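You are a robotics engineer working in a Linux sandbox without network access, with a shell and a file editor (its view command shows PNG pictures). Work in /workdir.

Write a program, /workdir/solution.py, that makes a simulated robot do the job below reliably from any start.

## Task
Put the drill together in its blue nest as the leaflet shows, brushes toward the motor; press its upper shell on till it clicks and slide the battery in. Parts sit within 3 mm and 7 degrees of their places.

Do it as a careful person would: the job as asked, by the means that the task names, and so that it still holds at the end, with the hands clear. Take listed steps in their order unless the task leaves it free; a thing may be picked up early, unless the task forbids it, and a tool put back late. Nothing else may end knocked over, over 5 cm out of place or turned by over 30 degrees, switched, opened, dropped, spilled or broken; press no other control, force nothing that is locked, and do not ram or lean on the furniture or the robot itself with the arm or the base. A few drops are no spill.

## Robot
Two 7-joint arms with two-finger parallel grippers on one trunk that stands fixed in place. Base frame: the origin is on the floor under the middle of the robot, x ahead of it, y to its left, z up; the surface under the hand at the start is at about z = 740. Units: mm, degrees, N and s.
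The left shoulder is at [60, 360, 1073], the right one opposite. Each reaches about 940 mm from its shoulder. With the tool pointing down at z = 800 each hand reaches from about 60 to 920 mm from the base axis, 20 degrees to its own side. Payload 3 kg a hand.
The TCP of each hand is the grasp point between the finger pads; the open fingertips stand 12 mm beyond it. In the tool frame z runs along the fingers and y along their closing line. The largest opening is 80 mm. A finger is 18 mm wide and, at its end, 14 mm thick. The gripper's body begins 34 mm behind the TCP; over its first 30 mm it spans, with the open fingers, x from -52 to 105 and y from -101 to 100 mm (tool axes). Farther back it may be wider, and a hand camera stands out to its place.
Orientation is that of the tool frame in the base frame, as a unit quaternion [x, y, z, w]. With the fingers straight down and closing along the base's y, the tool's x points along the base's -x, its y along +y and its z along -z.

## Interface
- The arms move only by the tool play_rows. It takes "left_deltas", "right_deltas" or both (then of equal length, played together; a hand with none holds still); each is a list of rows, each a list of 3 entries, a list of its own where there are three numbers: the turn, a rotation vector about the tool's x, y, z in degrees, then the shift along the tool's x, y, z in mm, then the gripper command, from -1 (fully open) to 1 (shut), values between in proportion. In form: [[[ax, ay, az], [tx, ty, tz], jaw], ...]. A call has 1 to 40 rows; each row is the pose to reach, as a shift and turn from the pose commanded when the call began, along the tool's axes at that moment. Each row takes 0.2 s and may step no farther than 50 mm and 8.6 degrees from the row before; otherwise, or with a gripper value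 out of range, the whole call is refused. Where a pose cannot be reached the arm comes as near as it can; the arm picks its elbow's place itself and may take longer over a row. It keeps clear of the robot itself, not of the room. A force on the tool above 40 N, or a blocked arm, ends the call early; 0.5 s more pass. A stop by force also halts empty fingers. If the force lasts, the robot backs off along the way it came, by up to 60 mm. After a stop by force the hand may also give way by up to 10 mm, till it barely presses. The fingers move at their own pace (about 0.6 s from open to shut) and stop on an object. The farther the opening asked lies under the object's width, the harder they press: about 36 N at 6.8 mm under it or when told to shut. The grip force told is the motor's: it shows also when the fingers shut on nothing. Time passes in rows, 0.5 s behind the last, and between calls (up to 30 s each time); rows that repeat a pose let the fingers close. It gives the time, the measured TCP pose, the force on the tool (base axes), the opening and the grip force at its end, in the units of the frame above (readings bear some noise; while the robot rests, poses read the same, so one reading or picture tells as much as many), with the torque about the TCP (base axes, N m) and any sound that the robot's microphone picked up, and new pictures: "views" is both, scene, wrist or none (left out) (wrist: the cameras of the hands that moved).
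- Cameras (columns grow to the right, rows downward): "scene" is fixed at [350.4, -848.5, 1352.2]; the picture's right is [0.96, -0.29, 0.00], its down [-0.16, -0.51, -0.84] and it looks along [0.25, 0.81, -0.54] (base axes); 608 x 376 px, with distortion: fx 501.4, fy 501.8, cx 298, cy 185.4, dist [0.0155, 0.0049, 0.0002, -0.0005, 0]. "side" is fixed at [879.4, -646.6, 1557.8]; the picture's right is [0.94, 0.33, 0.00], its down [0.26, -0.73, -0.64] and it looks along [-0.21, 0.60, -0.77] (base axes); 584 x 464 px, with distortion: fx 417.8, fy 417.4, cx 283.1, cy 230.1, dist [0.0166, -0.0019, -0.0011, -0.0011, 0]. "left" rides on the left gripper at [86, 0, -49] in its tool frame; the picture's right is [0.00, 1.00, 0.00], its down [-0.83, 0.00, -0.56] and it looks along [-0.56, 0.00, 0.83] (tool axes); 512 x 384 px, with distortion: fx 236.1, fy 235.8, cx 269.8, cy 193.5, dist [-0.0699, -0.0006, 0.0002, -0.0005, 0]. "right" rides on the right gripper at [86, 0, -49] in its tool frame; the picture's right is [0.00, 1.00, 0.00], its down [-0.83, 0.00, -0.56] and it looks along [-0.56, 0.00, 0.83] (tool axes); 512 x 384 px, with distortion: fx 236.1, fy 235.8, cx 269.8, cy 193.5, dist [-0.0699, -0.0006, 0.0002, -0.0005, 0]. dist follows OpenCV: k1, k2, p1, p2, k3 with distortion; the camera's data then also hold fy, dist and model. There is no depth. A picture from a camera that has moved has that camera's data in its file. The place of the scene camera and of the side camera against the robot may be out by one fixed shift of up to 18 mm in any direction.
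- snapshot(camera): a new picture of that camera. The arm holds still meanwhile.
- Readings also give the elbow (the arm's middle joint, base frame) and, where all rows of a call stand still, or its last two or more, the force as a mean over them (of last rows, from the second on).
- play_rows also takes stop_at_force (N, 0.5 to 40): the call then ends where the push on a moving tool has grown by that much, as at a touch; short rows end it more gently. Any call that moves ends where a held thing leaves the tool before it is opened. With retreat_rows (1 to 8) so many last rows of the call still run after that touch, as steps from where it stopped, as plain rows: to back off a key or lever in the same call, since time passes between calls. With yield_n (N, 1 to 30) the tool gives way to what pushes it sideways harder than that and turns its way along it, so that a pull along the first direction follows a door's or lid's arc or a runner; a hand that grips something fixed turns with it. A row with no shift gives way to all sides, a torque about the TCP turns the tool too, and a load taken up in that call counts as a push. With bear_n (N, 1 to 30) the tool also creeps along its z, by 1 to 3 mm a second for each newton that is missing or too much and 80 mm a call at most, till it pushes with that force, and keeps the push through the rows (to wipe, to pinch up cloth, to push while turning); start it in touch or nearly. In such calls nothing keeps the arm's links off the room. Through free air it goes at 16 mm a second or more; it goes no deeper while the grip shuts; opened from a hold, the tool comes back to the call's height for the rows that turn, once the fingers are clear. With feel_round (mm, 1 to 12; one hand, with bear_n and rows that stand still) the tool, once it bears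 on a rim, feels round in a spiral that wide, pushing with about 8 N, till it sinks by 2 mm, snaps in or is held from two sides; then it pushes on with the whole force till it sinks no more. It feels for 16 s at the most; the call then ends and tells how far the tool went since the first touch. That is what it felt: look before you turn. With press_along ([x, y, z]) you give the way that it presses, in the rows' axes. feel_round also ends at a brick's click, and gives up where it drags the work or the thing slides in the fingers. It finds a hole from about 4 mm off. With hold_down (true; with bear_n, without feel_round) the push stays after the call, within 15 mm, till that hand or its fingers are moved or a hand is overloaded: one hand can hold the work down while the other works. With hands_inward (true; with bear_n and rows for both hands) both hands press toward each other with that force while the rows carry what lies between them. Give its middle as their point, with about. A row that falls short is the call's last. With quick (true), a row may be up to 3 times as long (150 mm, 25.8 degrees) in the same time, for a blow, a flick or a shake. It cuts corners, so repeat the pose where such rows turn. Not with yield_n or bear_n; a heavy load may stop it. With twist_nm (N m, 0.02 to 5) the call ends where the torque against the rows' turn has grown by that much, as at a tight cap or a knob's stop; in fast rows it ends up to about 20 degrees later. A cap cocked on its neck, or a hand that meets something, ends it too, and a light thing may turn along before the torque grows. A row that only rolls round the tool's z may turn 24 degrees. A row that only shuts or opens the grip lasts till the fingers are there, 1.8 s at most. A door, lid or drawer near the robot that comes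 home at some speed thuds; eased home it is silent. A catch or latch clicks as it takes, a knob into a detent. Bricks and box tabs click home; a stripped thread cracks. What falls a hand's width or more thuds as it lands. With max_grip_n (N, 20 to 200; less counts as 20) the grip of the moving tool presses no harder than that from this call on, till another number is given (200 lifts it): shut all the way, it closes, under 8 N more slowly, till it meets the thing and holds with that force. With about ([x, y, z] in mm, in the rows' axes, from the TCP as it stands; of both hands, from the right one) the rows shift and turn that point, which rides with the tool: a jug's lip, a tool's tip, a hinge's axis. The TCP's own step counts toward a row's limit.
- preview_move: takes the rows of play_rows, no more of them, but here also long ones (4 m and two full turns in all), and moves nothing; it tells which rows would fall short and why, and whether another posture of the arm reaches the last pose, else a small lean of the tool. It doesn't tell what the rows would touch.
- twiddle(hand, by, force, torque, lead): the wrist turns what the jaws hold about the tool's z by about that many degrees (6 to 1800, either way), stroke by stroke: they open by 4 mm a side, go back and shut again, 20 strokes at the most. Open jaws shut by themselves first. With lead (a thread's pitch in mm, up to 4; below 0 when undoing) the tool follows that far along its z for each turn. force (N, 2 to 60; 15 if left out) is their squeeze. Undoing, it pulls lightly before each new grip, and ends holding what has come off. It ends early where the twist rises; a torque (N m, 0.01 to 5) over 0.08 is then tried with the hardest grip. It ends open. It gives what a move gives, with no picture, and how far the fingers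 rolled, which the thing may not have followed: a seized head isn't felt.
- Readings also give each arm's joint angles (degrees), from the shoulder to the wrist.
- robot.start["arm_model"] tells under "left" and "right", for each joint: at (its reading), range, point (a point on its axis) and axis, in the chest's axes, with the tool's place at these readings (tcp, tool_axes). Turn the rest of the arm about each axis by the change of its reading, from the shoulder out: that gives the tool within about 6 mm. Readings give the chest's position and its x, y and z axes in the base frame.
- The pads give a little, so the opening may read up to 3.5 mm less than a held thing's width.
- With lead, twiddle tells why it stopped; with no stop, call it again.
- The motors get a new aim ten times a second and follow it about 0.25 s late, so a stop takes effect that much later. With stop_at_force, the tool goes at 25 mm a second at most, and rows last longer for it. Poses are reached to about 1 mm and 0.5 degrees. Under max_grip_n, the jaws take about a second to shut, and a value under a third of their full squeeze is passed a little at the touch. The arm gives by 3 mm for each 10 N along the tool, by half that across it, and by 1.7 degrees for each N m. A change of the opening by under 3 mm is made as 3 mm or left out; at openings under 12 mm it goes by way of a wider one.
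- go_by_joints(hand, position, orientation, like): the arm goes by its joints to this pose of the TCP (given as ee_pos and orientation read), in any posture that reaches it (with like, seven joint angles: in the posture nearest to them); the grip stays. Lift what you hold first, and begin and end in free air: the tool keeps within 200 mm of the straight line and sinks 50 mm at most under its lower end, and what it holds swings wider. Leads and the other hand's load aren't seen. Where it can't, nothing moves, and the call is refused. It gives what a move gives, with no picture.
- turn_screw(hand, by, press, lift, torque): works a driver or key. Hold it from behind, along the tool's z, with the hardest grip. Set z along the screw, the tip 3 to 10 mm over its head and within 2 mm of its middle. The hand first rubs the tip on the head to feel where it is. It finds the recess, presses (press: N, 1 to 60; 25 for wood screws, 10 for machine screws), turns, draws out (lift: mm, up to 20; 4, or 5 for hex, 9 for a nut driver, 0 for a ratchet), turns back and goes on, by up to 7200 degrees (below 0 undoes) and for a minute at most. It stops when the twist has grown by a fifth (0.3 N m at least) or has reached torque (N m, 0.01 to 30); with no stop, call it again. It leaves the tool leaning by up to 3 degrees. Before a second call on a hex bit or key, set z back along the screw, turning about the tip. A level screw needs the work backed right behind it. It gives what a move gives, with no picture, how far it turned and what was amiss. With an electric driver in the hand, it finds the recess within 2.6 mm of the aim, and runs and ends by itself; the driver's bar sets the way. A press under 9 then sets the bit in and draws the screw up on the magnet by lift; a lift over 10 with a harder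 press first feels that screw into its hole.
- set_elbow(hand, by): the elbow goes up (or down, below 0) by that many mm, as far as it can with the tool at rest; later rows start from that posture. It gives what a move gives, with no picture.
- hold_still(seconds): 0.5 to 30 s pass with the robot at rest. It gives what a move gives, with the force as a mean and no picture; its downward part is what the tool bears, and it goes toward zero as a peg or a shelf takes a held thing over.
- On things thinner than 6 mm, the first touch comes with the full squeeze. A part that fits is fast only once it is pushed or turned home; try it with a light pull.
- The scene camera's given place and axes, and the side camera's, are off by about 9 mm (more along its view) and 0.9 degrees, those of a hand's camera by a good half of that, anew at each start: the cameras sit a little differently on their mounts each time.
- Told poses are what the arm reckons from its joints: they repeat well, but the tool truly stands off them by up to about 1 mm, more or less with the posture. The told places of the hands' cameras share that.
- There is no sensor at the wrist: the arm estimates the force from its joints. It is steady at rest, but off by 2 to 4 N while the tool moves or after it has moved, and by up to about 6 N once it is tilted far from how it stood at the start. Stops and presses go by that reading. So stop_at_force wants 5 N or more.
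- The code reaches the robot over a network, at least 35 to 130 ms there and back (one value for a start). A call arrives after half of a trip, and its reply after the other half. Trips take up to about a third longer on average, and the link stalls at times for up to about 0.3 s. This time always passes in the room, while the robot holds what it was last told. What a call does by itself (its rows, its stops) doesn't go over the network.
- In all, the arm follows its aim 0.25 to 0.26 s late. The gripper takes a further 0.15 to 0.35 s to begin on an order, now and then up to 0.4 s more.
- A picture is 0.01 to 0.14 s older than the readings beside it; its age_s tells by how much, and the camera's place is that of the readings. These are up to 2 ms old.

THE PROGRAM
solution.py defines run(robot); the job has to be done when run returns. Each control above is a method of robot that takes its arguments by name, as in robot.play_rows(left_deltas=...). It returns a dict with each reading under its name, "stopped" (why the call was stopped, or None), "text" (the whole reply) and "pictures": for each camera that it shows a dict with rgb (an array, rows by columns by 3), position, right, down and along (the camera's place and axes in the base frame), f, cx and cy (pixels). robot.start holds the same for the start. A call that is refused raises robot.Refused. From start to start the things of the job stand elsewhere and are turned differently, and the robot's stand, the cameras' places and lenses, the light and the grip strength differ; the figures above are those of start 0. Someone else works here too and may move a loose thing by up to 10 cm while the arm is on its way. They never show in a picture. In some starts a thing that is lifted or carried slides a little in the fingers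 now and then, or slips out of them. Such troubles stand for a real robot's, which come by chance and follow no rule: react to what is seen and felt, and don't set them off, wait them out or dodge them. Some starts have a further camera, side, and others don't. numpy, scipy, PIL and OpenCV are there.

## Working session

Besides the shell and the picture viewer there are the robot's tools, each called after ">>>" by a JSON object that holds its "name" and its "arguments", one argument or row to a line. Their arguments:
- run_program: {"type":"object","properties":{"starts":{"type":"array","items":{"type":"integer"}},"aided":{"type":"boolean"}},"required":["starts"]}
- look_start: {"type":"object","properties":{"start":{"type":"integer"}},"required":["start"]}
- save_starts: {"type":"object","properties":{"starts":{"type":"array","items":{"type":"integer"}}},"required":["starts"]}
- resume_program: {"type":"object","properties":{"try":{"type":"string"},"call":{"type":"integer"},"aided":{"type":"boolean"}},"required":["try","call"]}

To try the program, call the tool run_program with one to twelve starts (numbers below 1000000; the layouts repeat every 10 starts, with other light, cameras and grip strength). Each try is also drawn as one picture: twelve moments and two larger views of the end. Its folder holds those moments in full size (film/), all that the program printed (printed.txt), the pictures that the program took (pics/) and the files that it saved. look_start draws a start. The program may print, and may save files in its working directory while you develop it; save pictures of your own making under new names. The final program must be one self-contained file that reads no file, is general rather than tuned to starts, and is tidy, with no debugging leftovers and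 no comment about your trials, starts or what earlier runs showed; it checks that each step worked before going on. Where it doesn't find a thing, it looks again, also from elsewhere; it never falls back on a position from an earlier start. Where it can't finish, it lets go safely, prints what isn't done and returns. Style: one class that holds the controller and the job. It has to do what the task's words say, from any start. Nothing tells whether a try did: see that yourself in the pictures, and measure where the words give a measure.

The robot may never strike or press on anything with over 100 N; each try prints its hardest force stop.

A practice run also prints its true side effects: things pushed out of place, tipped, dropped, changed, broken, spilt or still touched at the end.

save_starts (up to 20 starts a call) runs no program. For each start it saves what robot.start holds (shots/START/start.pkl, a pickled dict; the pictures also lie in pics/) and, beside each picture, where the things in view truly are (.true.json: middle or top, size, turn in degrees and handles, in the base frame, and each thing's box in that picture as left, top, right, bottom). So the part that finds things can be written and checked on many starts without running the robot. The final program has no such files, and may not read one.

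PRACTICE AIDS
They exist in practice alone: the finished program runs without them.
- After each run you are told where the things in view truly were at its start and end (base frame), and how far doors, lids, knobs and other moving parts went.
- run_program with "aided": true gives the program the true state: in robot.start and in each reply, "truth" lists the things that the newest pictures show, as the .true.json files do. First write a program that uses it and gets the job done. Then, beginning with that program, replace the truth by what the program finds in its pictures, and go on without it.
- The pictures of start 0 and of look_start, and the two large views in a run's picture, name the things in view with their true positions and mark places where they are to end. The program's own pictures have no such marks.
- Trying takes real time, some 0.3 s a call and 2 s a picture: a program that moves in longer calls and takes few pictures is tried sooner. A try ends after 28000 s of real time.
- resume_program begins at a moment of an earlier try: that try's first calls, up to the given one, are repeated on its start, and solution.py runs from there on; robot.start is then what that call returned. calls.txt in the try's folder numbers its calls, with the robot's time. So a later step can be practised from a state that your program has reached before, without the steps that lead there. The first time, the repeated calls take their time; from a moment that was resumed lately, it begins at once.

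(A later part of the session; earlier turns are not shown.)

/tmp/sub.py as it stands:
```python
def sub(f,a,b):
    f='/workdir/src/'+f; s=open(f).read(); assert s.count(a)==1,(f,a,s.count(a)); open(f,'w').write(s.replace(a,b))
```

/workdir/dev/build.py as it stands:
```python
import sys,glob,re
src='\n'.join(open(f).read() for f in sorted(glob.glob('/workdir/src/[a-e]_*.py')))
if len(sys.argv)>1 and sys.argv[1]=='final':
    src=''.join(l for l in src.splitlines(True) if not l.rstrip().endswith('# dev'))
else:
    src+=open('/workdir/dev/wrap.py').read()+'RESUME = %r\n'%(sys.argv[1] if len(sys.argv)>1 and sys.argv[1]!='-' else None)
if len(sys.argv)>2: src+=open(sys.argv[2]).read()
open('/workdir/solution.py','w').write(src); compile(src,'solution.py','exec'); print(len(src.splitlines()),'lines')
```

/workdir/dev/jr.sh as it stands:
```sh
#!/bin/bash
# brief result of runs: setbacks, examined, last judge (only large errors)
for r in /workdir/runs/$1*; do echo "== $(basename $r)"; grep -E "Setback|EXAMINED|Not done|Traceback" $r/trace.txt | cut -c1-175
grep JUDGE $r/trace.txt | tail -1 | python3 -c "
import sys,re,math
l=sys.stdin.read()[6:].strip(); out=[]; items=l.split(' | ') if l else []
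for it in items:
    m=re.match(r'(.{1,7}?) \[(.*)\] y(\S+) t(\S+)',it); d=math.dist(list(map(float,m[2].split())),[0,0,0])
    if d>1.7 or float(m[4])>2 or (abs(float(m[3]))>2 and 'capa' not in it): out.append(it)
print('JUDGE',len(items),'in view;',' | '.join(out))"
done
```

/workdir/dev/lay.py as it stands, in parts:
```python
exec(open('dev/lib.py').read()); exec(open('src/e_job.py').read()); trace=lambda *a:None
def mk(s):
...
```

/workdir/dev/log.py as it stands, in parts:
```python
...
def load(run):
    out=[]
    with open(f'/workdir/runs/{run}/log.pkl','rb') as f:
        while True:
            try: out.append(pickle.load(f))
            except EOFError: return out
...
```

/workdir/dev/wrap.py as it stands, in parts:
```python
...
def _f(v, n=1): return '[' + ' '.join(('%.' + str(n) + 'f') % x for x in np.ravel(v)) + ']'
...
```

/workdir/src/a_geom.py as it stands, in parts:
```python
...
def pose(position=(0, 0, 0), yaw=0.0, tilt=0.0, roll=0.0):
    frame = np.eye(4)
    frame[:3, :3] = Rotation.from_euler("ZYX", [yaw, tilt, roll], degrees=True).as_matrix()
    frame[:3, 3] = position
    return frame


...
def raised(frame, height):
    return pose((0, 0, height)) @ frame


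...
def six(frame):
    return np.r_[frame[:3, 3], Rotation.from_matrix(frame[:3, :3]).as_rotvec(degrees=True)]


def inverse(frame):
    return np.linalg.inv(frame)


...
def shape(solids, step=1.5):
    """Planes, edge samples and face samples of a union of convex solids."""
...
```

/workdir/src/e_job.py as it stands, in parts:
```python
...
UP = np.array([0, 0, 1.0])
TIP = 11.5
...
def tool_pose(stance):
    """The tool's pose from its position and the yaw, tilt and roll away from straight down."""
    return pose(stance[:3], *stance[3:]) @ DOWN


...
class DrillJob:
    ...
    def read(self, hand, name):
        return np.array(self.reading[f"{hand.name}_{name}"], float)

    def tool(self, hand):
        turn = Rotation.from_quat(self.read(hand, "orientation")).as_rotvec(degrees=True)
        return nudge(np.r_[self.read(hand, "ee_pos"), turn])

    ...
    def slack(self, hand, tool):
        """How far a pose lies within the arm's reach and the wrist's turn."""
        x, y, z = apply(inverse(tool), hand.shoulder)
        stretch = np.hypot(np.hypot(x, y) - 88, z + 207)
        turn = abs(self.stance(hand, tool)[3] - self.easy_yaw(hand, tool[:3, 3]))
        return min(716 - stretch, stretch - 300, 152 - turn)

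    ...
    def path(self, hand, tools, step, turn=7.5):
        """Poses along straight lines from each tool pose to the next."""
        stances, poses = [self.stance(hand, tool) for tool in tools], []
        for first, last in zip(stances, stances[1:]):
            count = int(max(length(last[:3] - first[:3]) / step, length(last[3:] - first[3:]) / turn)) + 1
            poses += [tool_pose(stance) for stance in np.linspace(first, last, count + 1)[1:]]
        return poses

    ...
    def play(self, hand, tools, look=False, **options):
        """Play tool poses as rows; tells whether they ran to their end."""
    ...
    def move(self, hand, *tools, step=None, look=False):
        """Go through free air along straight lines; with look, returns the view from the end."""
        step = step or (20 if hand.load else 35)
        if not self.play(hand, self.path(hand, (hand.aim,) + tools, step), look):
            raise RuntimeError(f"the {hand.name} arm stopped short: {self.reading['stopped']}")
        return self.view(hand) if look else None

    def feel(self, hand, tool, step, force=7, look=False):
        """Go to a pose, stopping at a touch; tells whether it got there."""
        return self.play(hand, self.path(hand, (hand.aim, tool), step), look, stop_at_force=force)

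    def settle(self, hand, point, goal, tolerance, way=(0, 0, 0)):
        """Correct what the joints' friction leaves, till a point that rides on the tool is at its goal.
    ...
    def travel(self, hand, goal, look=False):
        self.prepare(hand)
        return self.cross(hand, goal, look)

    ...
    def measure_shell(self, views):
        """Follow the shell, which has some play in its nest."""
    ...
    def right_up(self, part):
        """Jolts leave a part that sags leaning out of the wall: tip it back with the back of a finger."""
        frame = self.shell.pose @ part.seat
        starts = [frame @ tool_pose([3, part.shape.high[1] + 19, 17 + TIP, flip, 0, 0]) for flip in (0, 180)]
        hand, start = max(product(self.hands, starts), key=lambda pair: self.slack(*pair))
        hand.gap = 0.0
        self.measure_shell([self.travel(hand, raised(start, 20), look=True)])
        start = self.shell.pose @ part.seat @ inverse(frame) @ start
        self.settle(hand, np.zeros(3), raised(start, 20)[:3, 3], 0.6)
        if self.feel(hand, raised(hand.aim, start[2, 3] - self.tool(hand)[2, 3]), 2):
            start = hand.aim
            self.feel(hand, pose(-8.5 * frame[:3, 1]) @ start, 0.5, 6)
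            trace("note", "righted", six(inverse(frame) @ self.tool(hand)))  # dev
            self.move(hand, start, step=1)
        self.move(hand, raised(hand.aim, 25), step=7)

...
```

```bash
cd /workdir; cat > dev/exp_lever.py <<'E'
def experiment(job):
    job.reading = job.robot.start
    for h in job.hands: h.aim = job.tool(h)
    hand, part = job.hands[0], job.parts[3]; hand.gap = 0.0
    def tilt():
        t = [t for t in job.reading['truth'] if 'lever' in t['name']][0]; return '%s%s' % (t['tilt'], _f(t['centre'], 0))
    frame = job.shell.pose @ part.seat
    start = frame @ tool_pose([3, 11.3 + 19, 17 + TIP, 180, 0, 0])
    start = max([start, frame @ tool_pose([3, 11.3 + 19, 17 + TIP, 0, 0, 0])], key=lambda t: job.slack(hand, t))
    job.measure_shell([job.travel(hand, raised(start, 20), look=True)])
    start = job.shell.pose @ part.seat @ inverse(frame) @ start; frame = job.shell.pose @ part.seat
    for z, push, force in ((15, 10, 6), (13, 10, 6), (17, 10, 6), (15, 8.5, 6), (15, 12, 9), (13, 12, 9), (11.5, 10, 6), (16, 11, 6)):
        over = pose(-9 * frame[:3, 1]) @ raised(start, 12)
        job.move(hand, raised(start, 12), over); job.feel(hand, raised(over, -11.5), 0.8, 5); job.move(hand, over, raised(start, 12))
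        out = [tilt()]
        job.settle(hand, np.zeros(3), raised(start, 12)[:3, 3], 0.6)
        job.feel(hand, raised(hand.aim, start[2, 3] + z - 17 - job.tool(hand)[2, 3]), 2); s = hand.aim; out.append(tilt())
        ok = job.feel(hand, pose(-push * frame[:3, 1]) @ s, 0.5, force); out.append(tilt()); at = six(inverse(frame) @ job.tool(hand))[:3]
        job.move(hand, s, step=1); out.append(tilt())
        job.move(hand, raised(hand.aim, 25), step=7); job.play(hand, [hand.aim] * 15); out.append(tilt())
        print('The drill', z, push, force, ok, _f(at), *out)
E
python3 dev/build.py /workdir/runs/035_start51/state_556.pkl dev/exp_lever.py
```

```text
1959 lines
```

>>> {"name": "resume_program", "arguments": {
  "try": "035_start51",
  "call": 556,
  "aided": true
}}

```text
start 51: the program ran to its end; ended at 1789 s after 76 calls; force stops 0; side effects: none; picture: runs/036_start51/film.png
truly, at the start (base frame, mm): gear unit with chuck middle [812.0, 172.0, 760.0], turned 37.0 degrees; drill motor middle [854.0, -47.0, 758.0], turned -84.0 degrees; brass brush holder middle [658.0, 97.0, 752.0], turned 88.0 degrees; brass brush holder middle [714.0, 54.0, 752.0], turned 149.0 degrees; dust filter middle [419.0, 7.0, 753.0], turned 9.0 degrees; red speed slide middle [522.0, 23.0, 751.0], turned -19.0 degrees; white work light middle [833.0, -127.0, 751.0], turned 156.0 degrees; yellow reversing lever middle [423.0, -46.0, 751.0], turned 20.0 degrees; belt clip middle [458.0, -222.0, 751.0], turned -54.0 degrees; trigger switch middle [615.0, 120.0, 756.0], turned -88.0 degrees; blue capacitor middle [724.0, 109.0, 755.0], turned 88.0 degrees; green control board middle [833.0, 86.0, 756.0], turned 57.0 degrees; grey terminal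 block middle [767.0, 78.0, 755.0], turned 39.0 degrees; drill battery middle [558.0, -303.0, 764.0], turned 57.0 degrees; upper drill shell middle [762.0, -393.0, 752.0], turned 96.0 degrees; lower drill shell middle [687.0, -134.0, 758.0], turned -90.0 degrees
truly, at the end (base frame, mm): gear unit with chuck middle [750.0, -57.0, 770.0], turned -90.0 degrees; drill motor middle [750.0, -156.0, 770.0], turned -90.0 degrees; brass brush holder middle [735.0, -176.0, 770.0], turned -90.0 degrees; brass brush holder middle [764.0, -176.0, 770.0], turned 89.0 degrees; dust filter middle [749.0, -197.0, 770.0], turned -90.0 degrees; red speed slide middle [777.0, -93.0, 770.0], turned -90.0 degrees; white work light middle [722.0, -84.0, 770.0], turned 90.0 degrees; yellow reversing lever middle [708.0, -118.0, 769.0], turned 10.0 degrees; belt clip middle [630.0, -186.0, 770.0], turned -170.0 degrees; trigger switch middle [690.0, -137.0, 770.0], turned -80.0 degrees; blue capacitor middle [669.0, -152.0, 769.0], turned 17.0 degrees; green control board middle [654.0, -156.0, 770.0], turned -80.0 degrees; grey terminal block middle [642.0, -158.0, 769.0], turned -80.0 degrees; drill battery middle [599.0, -165.0, 770.0], turned -80.0 degrees; upper drill shell middle [688.0, -135.0, 782.0], turned -90.0 degrees; lower drill shell middle [688.0, -135.0, 758.0], turned -90.0 degrees
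The drill 15 10 6 False [2.9 23.0 27.2] 7[708 -116 769] 7[708 -116 769] 4[708 -118 770] 6[708 -117 769] 6[708 -117 769]
The drill 13 10 6 True [2.7 21.9 24.8] 6[708 -117 769] 6[708 -117 769] 4[708 -119 770] 5[708 -118 769] 5[708 -118 769]
The drill 17 10 6 True [3.3 21.4 30.0] 7[708 -118 769] 7[708 -118 769] 4[709 -119 770] 6[708 -118 769] 6[708 -118 769]
The drill 15 8.5 6 True [2.7 22.3 26.0] 7[708 -118 769] 7[708 -118 769] 0[709 -119 770] 5[709 -118 769] 5[709 -118 769]
The drill 15 12 9 True [2.7 20.8 27.9] 6[709 -118 769] 6[709 -118 769] 6[709 -119 770] 5[709 -118 769] 5[709 -118 769]
The drill 13 12 9 True [2.7 21.2 25.8] 6[709 -118 769] 6[709 -118 769] 4[709 -119 770] 5[709 -118 769] 5[709 -118 769]
The drill 11.5 10 6 True [2.8 21.9 24.0] 7[708 -118 769] 7[708 -118 769] 2[708 -119 770] 5[709 -118 769] 5[709 -118 769]
The drill 16 11 6 True [3.2 21.2 28.3] 7[709 -118 769] 7[709 -118 769] 6[709 -119 770] 5[708 -118 769] 5[708 -118 769]
cpu 5 real 356 robot 1789 calls 632
```

```bash
cd /workdir; python3 - <<'E'
s=open('dev/exp_lever.py').read()
s=s.replace("for z, push, force in ((15, 10, 6), (13, 10, 6), (17, 10, 6), (15, 8.5, 6), (15, 12, 9), (13, 12, 9), (11.5, 10, 6), (16, 11, 6)):",
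"for z, push, force, (out_, up_, step) in ((14, 11, 8, (10, 0, 30)), (14, 11, 8, (6, -4, 0.5)), (14, 11, 8, (10, -3, 30)), (14, 11, 8, (2, 10, 1)), (14, 11, 8, (6, 0, 0.2)), (14, 11, 8, (2, 12, 30)), (14, 11, 8, (10, 0, 30)), (15, 11, 8, (4, -5, 0.5))):")
s=s.replace("job.move(hand, s, step=1); out.append(tilt())","job.move(hand, pose(out_ * frame[:3, 1] + UP * up_) @ hand.aim, step=step); out.append(tilt()); job.move(hand, s, step=3)")
s=s.replace("print('The drill', z, push, force, ok,","print('The drill', z, out_, up_, step, ok,")
open('dev/exp_lever.py','w').write(s)
E
python3 dev/build.py /workdir/runs/035_start51/state_556.pkl dev/exp_lever.py
```

```text
1959 lines
```

>>> {"name": "resume_program", "arguments": {
  "try": "035_start51",
  "call": 556,
  "aided": true
}}

```text
start 51: the program ran to its end; ended at 1798 s after 84 calls; force stops 0; side effects: none; picture: runs/037_start51/film.png
truly, at the start (base frame, mm): gear unit with chuck middle [812.0, 172.0, 760.0], turned 37.0 degrees; drill motor middle [854.0, -47.0, 758.0], turned -84.0 degrees; brass brush holder middle [658.0, 97.0, 752.0], turned 88.0 degrees; brass brush holder middle [714.0, 54.0, 752.0], turned 149.0 degrees; dust filter middle [419.0, 7.0, 753.0], turned 9.0 degrees; red speed slide middle [522.0, 23.0, 751.0], turned -19.0 degrees; white work light middle [833.0, -127.0, 751.0], turned 156.0 degrees; yellow reversing lever middle [423.0, -46.0, 751.0], turned 20.0 degrees; belt clip middle [458.0, -222.0, 751.0], turned -54.0 degrees; trigger switch middle [615.0, 120.0, 756.0], turned -88.0 degrees; blue capacitor middle [724.0, 109.0, 755.0], turned 88.0 degrees; green control board middle [833.0, 86.0, 756.0], turned 57.0 degrees; grey terminal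 block middle [767.0, 78.0, 755.0], turned 39.0 degrees; drill battery middle [558.0, -303.0, 764.0], turned 57.0 degrees; upper drill shell middle [762.0, -393.0, 752.0], turned 96.0 degrees; lower drill shell middle [687.0, -134.0, 758.0], turned -90.0 degrees
truly, at the end (base frame, mm): gear unit with chuck middle [750.0, -57.0, 770.0], turned -90.0 degrees; white work light middle [722.0, -84.0, 770.0], turned 90.0 degrees; yellow reversing lever middle [708.0, -118.0, 769.0], turned 10.0 degrees; belt clip middle [630.0, -186.0, 770.0], turned -170.0 degrees; trigger switch middle [690.0, -137.0, 770.0], turned -80.0 degrees; drill battery middle [600.0, -165.0, 770.0], turned -80.0 degrees; upper drill shell middle [688.0, -135.0, 782.0], turned -90.0 degrees; lower drill shell middle [688.0, -135.0, 758.0], turned -90.0 degrees; cordless drill leaflet middle [989.0, -62.0, 873.0], turned -90.0 degrees
The drill 14 10 0 30 True [2.5 21.5 26.3] 7[708 -116 769] 7[708 -116 769] 5[708 -119 770] 5[708 -118 769] 5[708 -118 769]
The drill 14 6 -4 0.5 True [3.5 21.6 26.3] 7[708 -118 769] 7[708 -118 769] 3[709 -119 770] 6[708 -118 769] 6[708 -118 769]
The drill 14 10 -3 30 True [2.9 21.0 26.5] 7[708 -118 769] 7[708 -118 769] 5[708 -119 770] 6[709 -118 769] 6[709 -118 769]
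The drill 14 2 10 1 True [3.3 21.5 26.5] 7[708 -118 769] 7[708 -118 769] 6[708 -119 770] 5[708 -118 769] 5[708 -118 769]
The drill 14 6 0 0.2 True [3.2 22.0 26.0] 6[708 -118 769] 6[708 -118 769] 2[709 -119 770] 5[709 -118 769] 5[709 -118 769]
The drill 14 2 12 30 True [3.2 21.3 26.2] 6[708 -118 769] 6[708 -118 769] 6[709 -119 770] 3[708 -118 769] 3[708 -118 769]
The drill 14 10 0 30 True [2.6 21.5 26.2] 6[709 -118 769] 6[709 -118 769] 5[709 -119 770] 2[709 -118 770] 2[709 -118 770]
The drill 15 4 -5 0.5 True [3.0 21.6 27.0] 6[709 -118 769] 6[709 -118 769] 4[709 -119 770] 3[709 -118 769] 5[708 -118 769]
cpu 4 real 47 robot 1798 calls 640
```

```bash
cd /workdir; python3 - <<'E'
exec(open('/tmp/sub.py').read())
sub('e_job.py','part.shape.high[1] + 19, 17 + TIP, flip','part.shape.high[1] + 19, 14 + TIP, flip')
sub('e_job.py','self.feel(hand, pose(-8.5 * frame[:3, 1]) @ start, 0.5, 6)','self.feel(hand, pose(-11 * frame[:3, 1]) @ start, 0.5, 7)')
sub('e_job.py','self.move(hand, start, step=1)','self.move(hand, start)')
E
python3 dev/build.py
```

```text
1938 lines
```

>>> {"name": "run_program", "arguments": {
  "starts": [56,57,58,60,64,69],
  "aided": true
}}

```text
start 56: the program ran to its end; ended at 1608 s after 577 calls; force stops 0; side effects: none; picture: runs/038_start56/film.png
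truly, at the start (base frame, mm): gear unit with chuck middle [768.0, 188.0, 760.0], turned -89.0 degrees; drill motor middle [594.0, 199.0, 758.0], turned 61.0 degrees; brass brush holder middle [752.0, -161.0, 752.0], turned 18.0 degrees; brass brush holder middle [922.0, 159.0, 752.0], turned -159.0 degrees; dust filter middle [667.0, 192.0, 753.0], turned -162.0 degrees; red speed slide middle [458.0, -82.0, 751.0], turned 169.0 degrees; white work light middle [419.0, -42.0, 751.0], turned 56.0 degrees; yellow reversing lever middle [770.0, -88.0, 751.0], turned -140.0 degrees; belt clip middle [535.0, 177.0, 751.0], turned 96.0 degrees; trigger switch middle [413.0, 136.0, 756.0], turned -144.0 degrees; blue capacitor middle [554.0, -221.0, 755.0], turned -149.0 degrees; green control board middle [655.0, 75.0, 756.0], turned 82.0 degrees; grey terminal block middle [641.0, -223.0, 755.0], turned -105.0 degrees; drill battery middle [418.0, -159.0, 764.0], turned 117.0 degrees; upper drill shell middle [595.0, -366.0, 752.0], turned 70.0 degrees; lower drill shell middle [637.0, -84.0, 758.0], turned -90.0 degrees
truly, at the end (base frame, mm): gear unit with chuck middle [700.0, -7.0, 770.0], turned -89.0 degrees; drill motor middle [699.0, -105.0, 770.0], turned -90.0 degrees; brass brush holder middle [685.0, -126.0, 770.0], turned -90.0 degrees; brass brush holder middle [713.0, -126.0, 770.0], turned 90.0 degrees; dust filter middle [699.0, -147.0, 770.0], turned 90.0 degrees; red speed slide middle [727.0, -44.0, 770.0], turned -90.0 degrees; white work light middle [672.0, -33.0, 770.0], turned 90.0 degrees; yellow reversing lever middle [658.0, -68.0, 769.0], turned 10.0 degrees; belt clip middle [581.0, -135.0, 770.0], turned -170.0 degrees; trigger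 switch middle [640.0, -86.0, 770.0], turned -80.0 degrees; blue capacitor middle [619.0, -102.0, 769.0], turned 116.0 degrees; green control board middle [604.0, -105.0, 770.0], turned -80.0 degrees; grey terminal block middle [592.0, -107.0, 769.0], turned -80.0 degrees; drill battery middle [549.0, -114.0, 770.0], turned -80.0 degrees; upper drill shell middle [638.0, -84.0, 782.0], turned -90.0 degrees
Setback: the left arm stopped short: None.
Setback: the left arm stopped short: None.
Setback: the left arm stopped short: None.
Setback: the speed slide stands otherwise than it seemed.
Setback: the belt clip slipped out of the fingers.
Setback: the belt clip slipped out of the fingers.
Setback: the terminal block slipped out of the fingers.
The drill is together.
cpu 508 real 1289 robot 1608 calls 577

start 57: the program ran to its end; ended at 869 s after 397 calls; force stops 0; side effects: none; picture: runs/038_start57/film.png
truly, at the start (base frame, mm): gear unit with chuck middle [765.0, 269.0, 760.0], turned -80.0 degrees; drill motor middle [799.0, 61.0, 758.0], turned -114.0 degrees; brass brush holder middle [571.0, 312.0, 752.0], turned 81.0 degrees; brass brush holder middle [416.0, 52.0, 752.0], turned 46.0 degrees; dust filter middle [482.0, 196.0, 753.0], turned 17.0 degrees; red speed slide middle [481.0, 87.0, 751.0], turned 60.0 degrees; white work light middle [434.0, 139.0, 751.0], turned 141.0 degrees; yellow reversing lever middle [527.0, 249.0, 751.0], turned 1.0 degrees; belt clip middle [696.0, 353.0, 751.0], turned -119.0 degrees; trigger switch middle [689.0, 254.0, 756.0], turned 165.0 degrees; blue capacitor middle [830.0, 252.0, 755.0], turned 41.0 degrees; green control board middle [434.0, -118.0, 756.0], turned 140.0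 degrees; grey terminal block middle [721.0, -125.0, 755.0], turned -3.0 degrees; drill battery middle [555.0, -244.0, 764.0], turned 169.0 degrees; upper drill shell middle [712.0, -265.0, 752.0], turned 21.0 degrees; lower drill shell middle [637.0, 16.0, 758.0], turned -90.0 degrees
truly, at the end (base frame, mm): gear unit with chuck middle [700.0, 92.0, 770.0], turned -90.0 degrees; drill motor middle [700.0, -6.0, 770.0], turned -91.0 degrees; brass brush holder middle [714.0, -26.0, 770.0], turned 90.0 degrees; brass brush holder middle [685.0, -25.0, 770.0], turned -89.0 degrees; dust filter middle [700.0, -47.0, 770.0], turned -90.0 degrees; red speed slide middle [727.0, 57.0, 770.0], turned -90.0 degrees; white work light middle [672.0, 67.0, 770.0], turned 90.0 degrees; yellow reversing lever middle [658.0, 32.0, 769.0], turned 10.0 degrees; belt clip middle [581.0, -35.0, 770.0], turned -170.0 degrees; trigger switch middle [640.0, 13.0, 770.0], turned -80.0 degrees; blue capacitor middle [619.0, -3.0, 769.0], turned -117.0 degrees; green control board middle [604.0, -5.0, 770.0], turned -79.0 degrees; grey terminal block middle [591.0, -7.0, 769.0], turned -80.0 degrees; drill battery middle [549.0, -14.0, 770.0], turned -80.0 degrees; upper drill shell middle [638.0, 16.0, 782.0], turned -90.0 degrees
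The drill is together.
cpu 199 real 775 robot 869 calls 397

start 58: the program ran to its end; ended at 819 s after 411 calls; force stops 0; side effects: none; picture: runs/038_start58/film.png
truly, at the start (base frame, mm): gear unit with chuck middle [817.0, 234.0, 760.0], turned -37.0 degrees; drill motor middle [759.0, 78.0, 758.0], turned 7.0 degrees; brass brush holder middle [766.0, -215.0, 752.0], turned -62.0 degrees; brass brush holder middle [605.0, 201.0, 752.0], turned -16.0 degrees; dust filter middle [659.0, 121.0, 753.0], turned 164.0 degrees; red speed slide middle [483.0, 87.0, 751.0], turned -174.0 degrees; white work light middle [788.0, 135.0, 751.0], turned -143.0 degrees; yellow reversing lever middle [417.0, 257.0, 751.0], turned 3.0 degrees; belt clip middle [470.0, 206.0, 751.0], turned -32.0 degrees; trigger switch middle [391.0, 82.0, 756.0], turned 33.0 degrees; blue capacitor middle [787.0, -23.0, 755.0], turned 55.0 degrees; green control board middle [699.0, -178.0, 756.0], turned 170.0 degrees; grey terminal block middle [718.0, -362.0, 755.0], turned 45.0 degrees; drill battery middle [437.0, -207.0, 764.0], turned 26.0 degrees; upper drill shell middle [588.0, -319.0, 752.0], turned 11.0 degrees; lower drill shell middle [637.0, -84.0, 758.0], turned -90.0 degrees
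truly, at the end (base frame, mm): gear unit with chuck middle [700.0, -8.0, 770.0], turned -90.0 degrees; drill motor middle [700.0, -106.0, 770.0], turned -91.0 degrees; brass brush holder middle [714.0, -125.0, 770.0], turned 89.0 degrees; brass brush holder middle [685.0, -125.0, 770.0], turned -90.0 degrees; red speed slide middle [728.0, -44.0, 770.0], turned -90.0 degrees; white work light middle [673.0, -33.0, 770.0], turned 90.0 degrees; yellow reversing lever middle [659.0, -67.0, 769.0], turned 10.0 degrees; belt clip middle [581.0, -134.0, 770.0], turned -170.0 degrees; trigger switch middle [640.0, -86.0, 770.0], turned -80.0 degrees; blue capacitor middle [619.0, -102.0, 769.0], turned -126.0 degrees; green control board middle [604.0, -104.0, 770.0], turned 99.0 degrees; grey terminal block middle [592.0, -106.0, 769.0], turned 100.0 degrees; drill battery middle [549.0, -114.0, 770.0], turned -79.0 degrees; upper drill shell middle [638.0, -84.0, 782.0], turned -90.0 degrees
The drill is together.
cpu 207 real 780 robot 819 calls 411

start 60: the program ran to its end; ended at 1032 s after 445 calls; force stops 0; side effects: none; picture: runs/038_start60/film.png
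truly, at the start (base frame, mm): gear unit with chuck middle [822.0, 245.0, 760.0], turned -173.0 degrees; drill motor middle [768.0, 60.0, 758.0], turned -47.0 degrees; brass brush holder middle [658.0, 156.0, 752.0], turned 26.0 degrees; brass brush holder middle [881.0, 162.0, 752.0], turned 150.0 degrees; dust filter middle [786.0, -43.0, 753.0], turned 67.0 degrees; red speed slide middle [469.0, 2.0, 751.0], turned -161.0 degrees; white work light middle [567.0, 199.0, 751.0], turned 72.0 degrees; yellow reversing lever middle [499.0, 132.0, 751.0], turned 116.0 degrees; belt clip middle [710.0, 128.0, 751.0], turned -167.0 degrees; trigger switch middle [502.0, 246.0, 756.0], turned 122.0 degrees; blue capacitor middle [615.0, 105.0, 755.0], turned -46.0 degrees; green control board middle [781.0, -106.0, 756.0], turned 65.0 degrees; grey terminal block middle [629.0, -236.0, 755.0], turned 25.0 degrees; drill battery middle [404.0, -141.0, 764.0], turned -146.0 degrees; upper drill shell middle [702.0, -358.0, 752.0], turned -6.0 degrees; lower drill shell middle [637.0, -84.0, 758.0], turned -90.0 degrees
truly, at the end (base frame, mm): gear unit with chuck middle [699.0, -7.0, 770.0], turned -89.0 degrees; drill motor middle [700.0, -106.0, 770.0], turned -90.0 degrees; brass brush holder middle [714.0, -125.0, 770.0], turned 90.0 degrees; dust filter middle [700.0, -146.0, 770.0], turned 90.0 degrees; red speed slide middle [727.0, -43.0, 770.0], turned -90.0 degrees; white work light middle [672.0, -33.0, 770.0], turned 90.0 degrees; yellow reversing lever middle [658.0, -68.0, 769.0], turned 10.0 degrees; belt clip middle [581.0, -135.0, 770.0], turned -171.0 degrees; trigger switch middle [640.0, -86.0, 770.0], turned -80.0 degrees; green control board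 middle [604.0, -105.0, 770.0], turned -80.0 degrees; grey terminal block middle [591.0, -107.0, 769.0], turned 100.0 degrees; drill battery middle [550.0, -114.0, 770.0], turned -81.0 degrees; upper drill shell middle [638.0, -84.0, 782.0], turned -90.0 degrees
Setback: the brush holder stands otherwise than it seemed.
Setback: the capacitor slipped out of the fingers.
The drill is together.
cpu 251 real 880 robot 1032 calls 445

start 64: the program ran to its end; ended at 835 s after 398 calls; force stops 0; side effects: none; picture: runs/038_start64/film.png
truly, at the start (base frame, mm): gear unit with chuck middle [778.0, 175.0, 760.0], turned -89.0 degrees; drill motor middle [765.0, 14.0, 758.0], turned 86.0 degrees; brass brush holder middle [555.0, 18.0, 752.0], turned 4.0 degrees; brass brush holder middle [440.0, 90.0, 752.0], turned 134.0 degrees; dust filter middle [626.0, 127.0, 753.0], turned 6.0 degrees; red speed slide middle [791.0, -82.0, 751.0], turned 178.0 degrees; white work light middle [576.0, 63.0, 751.0], turned -180.0 degrees; yellow reversing lever middle [623.0, 56.0, 751.0], turned -1.0 degrees; belt clip middle [684.0, 197.0, 751.0], turned 74.0 degrees; trigger switch middle [572.0, 193.0, 756.0], turned 85.0 degrees; blue capacitor middle [733.0, 115.0, 755.0], turned 112.0 degrees; green control board middle [852.0, -378.0, 756.0], turned 35.0 degrees; grey terminal block middle [488.0, -370.0, 755.0], turned -63.0 degrees; drill battery middle [469.0, -120.0, 764.0], turned 80.0 degrees; upper drill shell middle [661.0, -374.0, 752.0], turned -109.0 degrees; lower drill shell middle [637.0, -134.0, 758.0], turned -90.0 degrees
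truly, at the end (base frame, mm): gear unit with chuck middle [700.0, -58.0, 770.0], turned -90.0 degrees; drill motor middle [700.0, -156.0, 770.0], turned -90.0 degrees; brass brush holder middle [714.0, -175.0, 770.0], turned 90.0 degrees; brass brush holder middle [686.0, -176.0, 770.0], turned -90.0 degrees; dust filter middle [700.0, -197.0, 770.0], turned 90.0 degrees; red speed slide middle [727.0, -93.0, 770.0], turned -90.0 degrees; white work light middle [673.0, -84.0, 770.0], turned 90.0 degrees; yellow reversing lever middle [658.0, -118.0, 769.0], turned 10.0 degrees; belt clip middle [580.0, -185.0, 770.0], turned -170.0 degrees; trigger switch middle [640.0, -137.0, 770.0], turned -80.0 degrees; blue capacitor middle [619.0, -153.0, 769.0], turned 21.0 degrees; green control board middle [604.0, -155.0, 770.0], turned -80.0 degrees; grey terminal block middle [592.0, -158.0, 769.0], turned 100.0 degrees; drill battery middle [549.0, -165.0, 770.0], turned -80.0 degrees; upper drill shell middle [638.0, -134.0, 782.0], turned -90.0 degrees
Setback: the brush holder stands otherwise than it seemed.
The drill is together.
cpu 228 real 820 robot 835 calls 398

start 69: the program ran to its end; ended at 852 s after 401 calls; force stops 0; side effects: none; picture: runs/038_start69/film.png
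truly, at the start (base frame, mm): gear unit with chuck middle [774.0, 172.0, 760.0], turned 85.0 degrees; drill motor middle [792.0, -4.0, 758.0], turned -92.0 degrees; brass brush holder middle [504.0, 129.0, 752.0], turned 70.0 degrees; brass brush holder middle [662.0, 237.0, 752.0], turned 33.0 degrees; dust filter middle [475.0, 175.0, 753.0], turned -52.0 degrees; red speed slide middle [759.0, 58.0, 751.0], turned -72.0 degrees; white work light middle [575.0, 171.0, 751.0], turned 147.0 degrees; yellow reversing lever middle [478.0, 254.0, 751.0], turned 107.0 degrees; belt clip middle [677.0, 143.0, 751.0], turned -143.0 degrees; trigger switch middle [419.0, 38.0, 756.0], turned -50.0 degrees; blue capacitor middle [660.0, -249.0, 755.0], turned -67.0 degrees; green control board middle [720.0, -247.0, 756.0], turned 160.0 degrees; grey terminal block middle [751.0, -23.0, 755.0], turned -80.0 degrees; drill battery middle [502.0, -312.0, 764.0], turned -35.0 degrees; upper drill shell middle [694.0, -393.0, 752.0], turned 104.0 degrees; lower drill shell middle [637.0, -84.0, 758.0], turned -90.0 degrees
truly, at the end (base frame, mm): gear unit with chuck middle [700.0, -8.0, 770.0], turned -90.0 degrees; drill motor middle [699.0, -106.0, 770.0], turned -90.0 degrees; brass brush holder middle [714.0, -125.0, 770.0], turned 90.0 degrees; brass brush holder middle [685.0, -125.0, 770.0], turned -90.0 degrees; dust filter middle [700.0, -147.0, 770.0], turned -91.0 degrees; red speed slide middle [727.0, -44.0, 770.0], turned -90.0 degrees; white work light middle [673.0, -34.0, 770.0], turned 90.0 degrees; yellow reversing lever middle [659.0, -68.0, 769.0], turned 10.0 degrees; belt clip middle [581.0, -135.0, 770.0], turned -170.0 degrees; trigger switch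 middle [640.0, -87.0, 770.0], turned -80.0 degrees; grey terminal block middle [591.0, -107.0, 769.0], turned -80.0 degrees; drill battery middle [549.0, -114.0, 770.0], turned -80.0 degrees; upper drill shell middle [638.0, -84.0, 782.0], turned -90.0 degrees
Setback: the brush holder stands otherwise than it seemed.
The drill is together.
cpu 212 real 800 robot 852 calls 401
```

```bash
cd /workdir; dev/jr.sh 038 | cut -c1-230; echo; grep -E "PLAN|Setback|stopped|short" runs/038_start56/trace.txt | head -14 | cut -c1-220; grep -m1 -B8 "stopped short" runs/038_start56/trace.txt | cut -c1-220
```

```text
== 038_start56
Setback: the brush holder stands otherwise than it seemed.
Setback: the left arm stopped short: None.
Setback: the left arm stopped short: None.
Setback: the left arm stopped short: None.
#127 EXAMINED brush holder [462 18 752] up [-0.00 -0.00 1.00] yaw -88 score 0.75 truth [([463.0, 19.0, 752.0], -91.0, 0)] cpu 185
Setback: the speed slide stands otherwise than it seemed.
Setback: the belt clip slipped out of the fingers.
#243 EXAMINED belt clip [520 59 750] up [0.00 0.00 -1.00] yaw -180 score -0.02 truth [([542.0, 102.0, 746.0], 113.0, 90)] cpu 224
#257 EXAMINED belt clip [542 102 746] up [0.00 1.00 -0.00] yaw 113 score 0.32 truth [([542.0, 102.0, 746.0], 113.0, 90)] cpu 244
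#261 EXAMINED belt clip [542 102 746] up [0.00 1.00 -0.00] yaw 113 score 0.33 truth [([542.0, 102.0, 746.0], 113.0, 90)] cpu 262
#293 EXAMINED belt clip [542 102 746] up [0.00 1.00 -0.00] yaw 113 score 0.33 truth [([542.0, 102.0, 746.0], 113.0, 90)] cpu 299
#299 EXAMINED belt clip [782 -535 741] up [-0.33 0.84 -0.43] yaw 114 score 0.23 truth [([542.0, 102.0, 746.0], 113.0, 90)] cpu 336
Setback: the belt clip slipped out of the fingers.
#314 EXAMINED belt clip [500 -7 750] up [0.00 -0.00 -1.00] yaw 94 score -0.04 truth [([573.0, -13.0, 757.0], 82.0, 0)] cpu 347
#326 EXAMINED belt clip [573 -14 757] up [-0.00 -0.00 1.00] yaw 82 score 0.18 truth [([573.0, -13.0, 757.0], 82.0, 0)] cpu 368
#356 EXAMINED belt clip [572 -14 757] up [0.00 -0.00 1.00] yaw 81 score 0.18 truth [([573.0, -13.0, 757.0], 82.0, 0)] cpu 413
#362 EXAMINED belt clip [770 -526 747] up [0.38 -0.77 0.52] yaw 15 score 0.23 truth [([573.0, -13.0, 757.0], 82.0, 0)] cpu 449
Setback: the terminal block slipped out of the fingers.
#435 EXAMINED terminal block [494 -97 756] up [0.00 0.00 1.00] yaw 94 score 0.45 truth [([494.0, -97.0, 755.0], -86.0, 0)] cpu 480
JUDGE 15 in view; reversi [0.0 -0.5 -0.9] y0 t4
== 038_start57
JUDGE 15 in view; reversi [0.0 -0.5 -0.9] y0 t6 | belt cl [0.7 0.4 0.1] y0 t5
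== 038_start58
JUDGE 14 in view; reversi [-1.0 0.5 -0.9] y0 t5
== 038_start60
Setback: the brush holder stands otherwise than it seemed.
Setback: the capacitor slipped out of the fingers.
#299 EXAMINED capacitor [616 92 747] up [1.00 -0.01 0.01] yaw -35 score 0.80 truth [([616.0, 93.0, 747.0], 9.0, 90)] cpu 211
#321 EXAMINED capacitor [396 -127 803] up [0.02 0.00 1.00] yaw 130 score 0.63 truth [([396.0, -128.0, 803.0], -97.0, 0)] cpu 230
JUDGE 13 in view; reversi [0.0 -0.5 -0.9] y0 t5
== 038_start64
Setback: the brush holder stands otherwise than it seemed.
JUDGE 15 in view; reversi [-0.0 -0.5 -0.9] y0 t5
== 038_start69
Setback: the brush holder stands otherwise than it seemed.
JUDGE 13 in view; reversi [-0.1 0.4 -0.9] y0 t5

#47 PLAN brush holder right cost 3 at [752 -163 768 108 12 -0] w 12 25  to [460 19 768 108 12 0] cpu 150 t 135
#56   . r [460.4 22.1 770.0] miss [-1.8 -1.0 -5.5 0.1 -0.1 0.1] F [-0.9 -0.4 1.0] gap 10.9 41.6 {'stop_at_force': 6} stopped in row 11 (right hand): touch
#60 PLAN brush holder right cost 1 at [460 19 766 108 0 0] w 12 25   cpu 153 t 164
#78 note preview left [922.99 160.31 768.68 -194.76 50.00 20.00] [459.13 20.67 768.79 -217.76 50.00 0.00] left hand would fall short: row 11, 12 (row 11: joint 6, 7 at its end (1 is at the shoulder); short by 195.0 mm an
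#79 PLAN brush holder left cost 32 at [923 160 769 -195 50 20] w 12 31  to [460 19 769 -83 50 0] cpu 158 t 200
Setback: the brush holder stands otherwise than it seemed.
#83 PLAN brush holder left cost 29 at [921 160 769 -206 44 8] w 12 30  to [459 20 769 -203 44 0] cpu 162 t 220
#90   . l [591.5 59.7 833.6] miss [113.9 -88.5 34.3 -2.7 -0.1 0.7] F [-2.3 1.1 -1.9] gap 14.8 42.4   left hand out of reach, approached as far as the arm can: row 22 (row 22: joint 6 at its end (1 is at the shoulder); sh
#92   . l [922.3 159.1 769.7] miss [3.4 0.8 -1.7 -0.2 -0.2 0.0] F [-2.6 -1.3 -0.4] gap 14.8 42.3 {'stop_at_force': 6} stopped in row 11 (left hand): touch
Setback: the left arm stopped short: None.
#98 PLAN brush holder left cost 35 at [921 160 769 -206 44 8] w 12 25  to [459 21 769 -212 44 0] cpu 165 t 263
#100   . l [906.3 164.9 831.7] miss [21.4 10.2 -41.2 3.3 0.2 -3.6] F [-3.8 -1.6 0.3] gap 25.0 0.1   left hand out of reach, approached as far as the arm can: row 3 (row 3: joint 7 at its end (1 is at the shoulder); short
Setback: the left arm stopped short: None.
#103 PLAN brush holder left cost 41 at [920 158 769 -207 43 8] w 12 28  to [459 21 769 -230 44 0] cpu 165 t 281
#88   . l [921.7 160.0 769.7] miss [-0.1 1.1 0.1 -0.0 0.0 -0.2] F [-5.4 -2.4 1.5] gap 14.8 41.6  
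#89   . l [921.0 159.7 783.9] miss [-1.0 1.7 0.4 -0.1 0.0 -0.2] F [-4.2 -1.3 -1.6] gap 14.8 41.8  
#90   . l [591.5 59.7 833.6] miss [113.9 -88.5 34.3 -2.7 -0.1 0.7] F [-2.3 1.1 -1.9] gap 14.8 42.4   left hand out of reach, approached as far as the arm can: row 22 (row 22: joint 6 at its end (1 is at the shoulder); sh
#91   . l [921.4 159.6 776.2] miss [-1.9 0.2 2.2 -0.2 -0.2 0.0] F [-2.8 0.5 0.0] gap 14.8 42.1  
#92   . l [922.3 159.1 769.7] miss [3.4 0.8 -1.7 -0.2 -0.2 0.0] F [-2.6 -1.3 -0.4] gap 14.8 42.3 {'stop_at_force': 6} stopped in row 11 (left hand): touch
#93   . l [921.3 159.3 769.9] miss [-0.6 0.4 -0.8 -0.1 0.1 -0.3] F [-3.8 -0.6 -0.9] gap 14.8 41.8  
#94   . l [921.3 159.3 769.9] miss [-0.6 0.4 -0.8 -0.1 0.1 -0.3] F [-3.7 -0.8 -1.2] gap 21.8 0.1  
#95   . l [921.3 160.0 797.9] miss [-0.8 -0.2 -1.1 -0.1 0.2 -0.3] F [-2.2 0.5 0.8] gap 21.8 0.1  
Setback: the left arm stopped short: None.
```

```bash
cd /workdir; for r in 030_start36 032_start46 038_start56; do echo == $r; grep -E "PLAN brush|Setback|preview" $r/../runs/$r/trace.txt 2>/dev/null || grep -E "PLAN brush|Setback|preview" runs/$r/trace.txt | head -16 | cut -c1-250; done; python3 - <<'E'
import sys; sys.path.insert(0,'dev'); import log, numpy as np
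L=log.load('038_start56')
for e in L:
    if 76<=e[0]<=126 and 'left_joint angles' in e[3]:
        r=e[3]; print(e[0],e[1][:8],r['left_ee_pos'],r['left_joint angles'],len(e[2].get('left_deltas',[])), 'SHORT' if 'out of reach' in r['text'] else '')
print([(j['range']) for j in L[0][3]['arm_model']['left']['joints']] if 'joints' in L[0][3]['arm_model']['left'] else str(L[0][3]['arm_model']['left'])[:900])
E
```

```text
== 030_start36
#45 PLAN brush holder left cost 34 at [923 161 772 -189 44 20] w 11 33  to [460 21 772 -167 44 0] cpu 108 t 101
#59 PLAN brush holder right cost 1 at [460 21 766 103 0 0] w 12 25   cpu 111 t 171
#78 PLAN brush holder right cost 28 at [752 -162 769 18 -0 -0] w 11 24   cpu 114 t 206
Setback: the belt clip is not where it was.
== 032_start46
#44 note preview left [922.65 161.04 768.50 -190.11 50.00 20.00] [459.08 20.60 768.79 -213.11 50.00 0.00] left hand would fall short: row 11, 12 (row 11: joint 6 at its end (1 is at the shoulder); short by 224.0 mm and 9.0 degrees; another posture of
#45 PLAN brush holder left cost 30 at [923 161 769 -190 50 20] w 12 31  to [460 19 769 -78 50 0] cpu 118 t 98
Setback: the brush holder stands otherwise than it seemed.
#49 PLAN brush holder left cost 31 at [921 161 769 -205 44 8] w 12 30  to [459 20 769 -202 44 0] cpu 121 t 148
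#63 PLAN brush holder right cost 1 at [459 20 766 158 0 0] w 12 25   cpu 122 t 188
#83 PLAN brush holder right cost 29 at [752 -161 769 17 0 -0] w 11 24   cpu 125 t 223
Setback: the brush holder slipped out of the fingers.
#96 PLAN brush holder right cost 12 at [757 -104 760 34 0 0] w 11 29 battery to [435 -164 806 98 -49 0] cpu 139 t 252
#120 PLAN brush holder right cost 17 at [436 -170 803 95 -12 0] w 13 26 battery to [426 -145 803 140 78 -0] cpu 153 t 327
#138 PLAN brush holder right cost 1 at [434 -150 814 51 -0 0] w 12 25   cpu 167 t 391
Setback: the dust filter slipped out of the fingers.
Setback: the speed slide slipped out of the fingers.
Setback: the belt clip slipped out of the fingers.
Setback: the gear unit slipped out of the fingers.
Setback: the terminal block slipped out of the fingers.
Setback: the capacitor slipped out of the fingers.
== 038_start56
#47 PLAN brush holder right cost 3 at [752 -163 768 108 12 -0] w 12 25  to [460 19 768 108 12 0] cpu 150 t 135
#60 PLAN brush holder right cost 1 at [460 19 766 108 0 0] w 12 25   cpu 153 t 164
#78 note preview left [922.99 160.31 768.68 -194.76 50.00 20.00] [459.13 20.67 768.79 -217.76 50.00 0.00] left hand would fall short: row 11, 12 (row 11: joint 6, 7 at its end (1 is at the shoulder); short by 195.0 mm and 8.0 degrees; another posture
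#79 PLAN brush holder left cost 32 at [923 160 769 -195 50 20] w 12 31  to [460 19 769 -83 50 0] cpu 158 t 200
Setback: the brush holder stands otherwise than it seemed.
#83 PLAN brush holder left cost 29 at [921 160 769 -206 44 8] w 12 30  to [459 20 769 -203 44 0] cpu 162 t 220
Setback: the left arm stopped short: None.
#98 PLAN brush holder left cost 35 at [921 160 769 -206 44 8] w 12 25  to [459 21 769 -212 44 0] cpu 165 t 263
Setback: the left arm stopped short: None.
#103 PLAN brush holder left cost 41 at [920 158 769 -207 43 8] w 12 28  to [459 21 769 -230 44 0] cpu 165 t 281
Setback: the left arm stopped short: None.
#108 note preview left [921.82 158.84 768.77 -203.28 47.31 7.64] [458.95 20.32 768.79 -197.02 50.00 0.00] left hand would fall short: row 11, 12 (row 11: joint 6 at its end (1 is at the shoulder); short by 224.0 mm and 9.0 degrees; another posture of
#109 PLAN brush holder left cost 55 at [922 159 769 -203 47 8] w 12 29  to [459 19 769 -152 50 0] cpu 167 t 300
#130 PLAN brush holder right cost 1 at [461 18 766 182 -0 -0] w 12 25   cpu 185 t 380
Setback: the speed slide stands otherwise than it seemed.
Setback: the belt clip slipped out of the fingers.
76 play_row [659.7, 329.7, 1280.3] [6.7, 10.4, -4.4, 74.2, 0.7, 95.4, 2.3] 0 
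77 go_by_jo [659.8, 329.8, 1280.2] [6.7, 10.4, -4.4, 74.2, 0.7, 95.4, 2.3] 0 
80 play_row [865.2, 175.7, 831.4] [-29.0, 83.3, 55.4, 74.7, -63.0, 6.6, -174.3] 30 
81 play_row [560.2, 199.3, 1019.6] [48.9, -0.6, -31.0, 127.2, -0.6, 53.1, 18.3] 29 
82 go_by_jo [659.9, 330.4, 1280.6] [6.0, 10.3, -3.7, 74.3, 0.6, 95.3, 2.5] 0 
84 play_row [866.9, 185.3, 831.2] [-24.4, 74.5, 46.9, 75.9, -50.2, 10.4, -182.2] 32 
85 play_row [920.1, 158.1, 785.6] [-10.1, 92.9, 54.7, 42.1, -42.7, 22.3, -199.8] 5 
86 play_row [919.7, 158.3, 768.8] [-7.8, 95.9, 55.3, 37.3, -41.5, 22.6, -201.9] 5 
87 play_row [921.5, 159.8, 769.2] [-7.2, 96.4, 55.7, 35.8, -40.9, 23.3, -202.9] 1 
88 play_row [921.7, 160.0, 769.7] [-7.3, 96.3, 55.7, 35.8, -41.0, 23.3, -202.8] 4 
89 play_row [921.0, 159.7, 783.9] [-9.8, 93.1, 54.3, 41.4, -42.3, 22.1, -199.5] 4 
90 play_row [591.5, 59.7, 833.6] [36.5, 35.5, -7.1, 133.8, -1.1, -33.0, -171.6] 32 SHORT
91 play_row [921.4, 159.6, 776.2] [-6.6, 92.1, 47.7, 39.3, -30.6, 21.3, -204.8] 23 
92 play_row [922.3, 159.1, 769.7] [-5.0, 94.0, 48.3, 35.6, -29.8, 22.5, -206.5] 11 
93 play_row [921.3, 159.3, 769.9] [-5.9, 93.4, 48.3, 37.4, -30.0, 21.7, -206.0] 1 
94 play_row [921.3, 159.3, 769.9] [-5.9, 93.4, 48.3, 37.4, -30.0, 21.7, -206.0] 5 
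95 play_row [921.3, 160.0, 797.9] [-9.1, 87.8, 46.8, 45.6, -31.5, 20.0, -201.8] 5 
96 play_row [559.1, 200.5, 1020.3] [35.8, -0.8, -18.1, 127.4, -0.2, 53.3, 18.1] 31 
97 go_by_jo [659.7, 330.2, 1280.3] [6.4, 10.2, -4.1, 74.5, 0.6, 95.2, 2.4] 0 
99 play_row [867.0, 186.3, 832.0] [-24.8, 74.6, 47.4, 75.9, -49.9, 10.9, -183.0] 32 
100 play_row [906.3, 164.9, 831.7] [-22.1, 96.1, 76.3, 52.3, -60.5, 35.3, -208.5] 6 SHORT
101 play_row [560.4, 201.5, 1019.4] [-31.0, -0.9, 48.5, 127.3, 0.9, 53.1, 16.8] 32 
102 go_by_jo [659.9, 330.2, 1280.1] [5.1, 10.3, -2.7, 74.3, 0.7, 95.3, 2.6] 0 
104 play_row [865.8, 186.4, 831.3] [-24.4, 73.8, 46.9, 76.0, -48.7, 12.3, -183.8] 32 
105 play_row [919.4, 160.0, 831.4] [-15.7, 98.6, 81.7, 41.5, -64.9, 40.1, -208.9] 5 SHORT
106 play_row [559.9, 200.5, 1020.2] [-43.1, -1.3, 60.5, 127.2, 1.6, 53.3, 16.8] 32 
107 go_by_jo [660.1, 330.2, 1280.2] [4.8, 10.5, -2.2, 74.1, 0.3, 95.5, 2.5] 0 
110 play_row [868.2, 182.2, 832.6] [-22.4, 74.0, 42.9, 75.0, -58.6, 4.5, -169.7] 31 
111 play_row [922.3, 157.3, 787.7] [-11.5, 96.5, 62.2, 40.9, -47.0, 22.2, -205.5] 5 
112 play_row [921.8, 156.8, 769.3] [-8.3, 99.1, 61.8, 35.7, -46.1, 21.7, -206.1] 5 
113 play_row [921.3, 158.7, 769.2] [-9.2, 98.7, 61.4, 37.1, -46.6, 21.1, -205.4] 1 
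114 play_row [921.1, 158.2, 768.8] [-9.2, 98.7, 61.4, 37.1, -46.6, 21.1, -205.4] 1 
115 play_row [920.4, 158.4, 769.5] [-9.4, 98.5, 61.1, 37.7, -46.8, 20.9, -205.0] 4 
116 play_row [920.1, 157.9, 783.4] [-11.8, 95.7, 59.7, 42.5, -48.1, 20.1, -201.7] 4 
117 play_row [460.8, 17.7, 779.4] [118.8, 67.1, -58.0, 133.2, 16.1, 14.8, -90.2] 32 
118 play_row [460.5, 17.6, 769.3] [118.0, 68.0, -56.8, 132.4, 16.1, 14.3, -89.4] 11 
119 play_row [460.5, 17.6, 769.3] [117.9, 68.0, -56.8, 132.4, 16.1, 14.3, -89.3] 1 
120 play_row [460.6, 17.6, 769.3] [118.0, 68.0, -56.9, 132.4, 16.1, 14.3, -89.3] 5 
121 play_row [460.6, 17.7, 797.2] [120.0, 65.0, -60.0, 134.4, 14.6, 15.5, -90.6] 5 
122 play_row [460.1, 17.5, 831.8] [122.9, 61.6, -64.3, 136.4, 12.7, 17.5, -92.2] 1 
123 play_row [558.7, 200.0, 1020.4] [102.4, 49.3, -97.1, 123.7, 51.9, 73.3, -18.2] 24 
124 go_by_jo [660.2, 330.2, 1279.7] [5.4, 10.4, -3.0, 74.3, 0.7, 95.3, 2.7] 0 
125 play_row [457.9, -38.4, 834.9] [21.7, 26.5, 22.6, 123.7, -18.3, 33.2, -167.5] 34 
126 play_row [458.8, 81.4, 834.8] [45.6, 15.5, -9.8, 139.9, 5.8, 24.9, -22.3] 26 
{'at': [9.28, 1.2, 6.19, 130.16, -0.2, 48.65, 15.5], 'range': [[-164.0, 164.0], [-99.0, 99.0], [-164.0, 164.0], [6.0, 174.0], [-164.0, 164.0], [-33.0, 179.0], [-209.0, 119.0]], 'point': [[60.0, 360.0, 0.0], [60.0, 360.0, 0.0], [66.5, 358.9, 315.9], [146.0, 336.9, 314.2], [476.3, 245.1, 122.5], [476.3, 245.1, 122.5], [561.0, 221.5, 15.5]], 'axis': [[0.0, 0.0, -1.0], [0.1612, 0.9869, 0.0], [-0.0206, 0.0034, -0.9998], [0.2666, 0.9638, -0.0023], [-0.7232, 0.2016, 0.6606], [0.2688, 0.9632, 0.0004], [-0.0002, -0.0003, 1.0]], 'slides': [False, False, False, False, False, False, False], 'tcp': [561.1, 221.6, -84.5], 'tool_axes': [[-1.0, 0.0016, -0.0002], [0.0016, 1.0, 0.0003], [0.0002, 0.0003, -1.0]]}
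```

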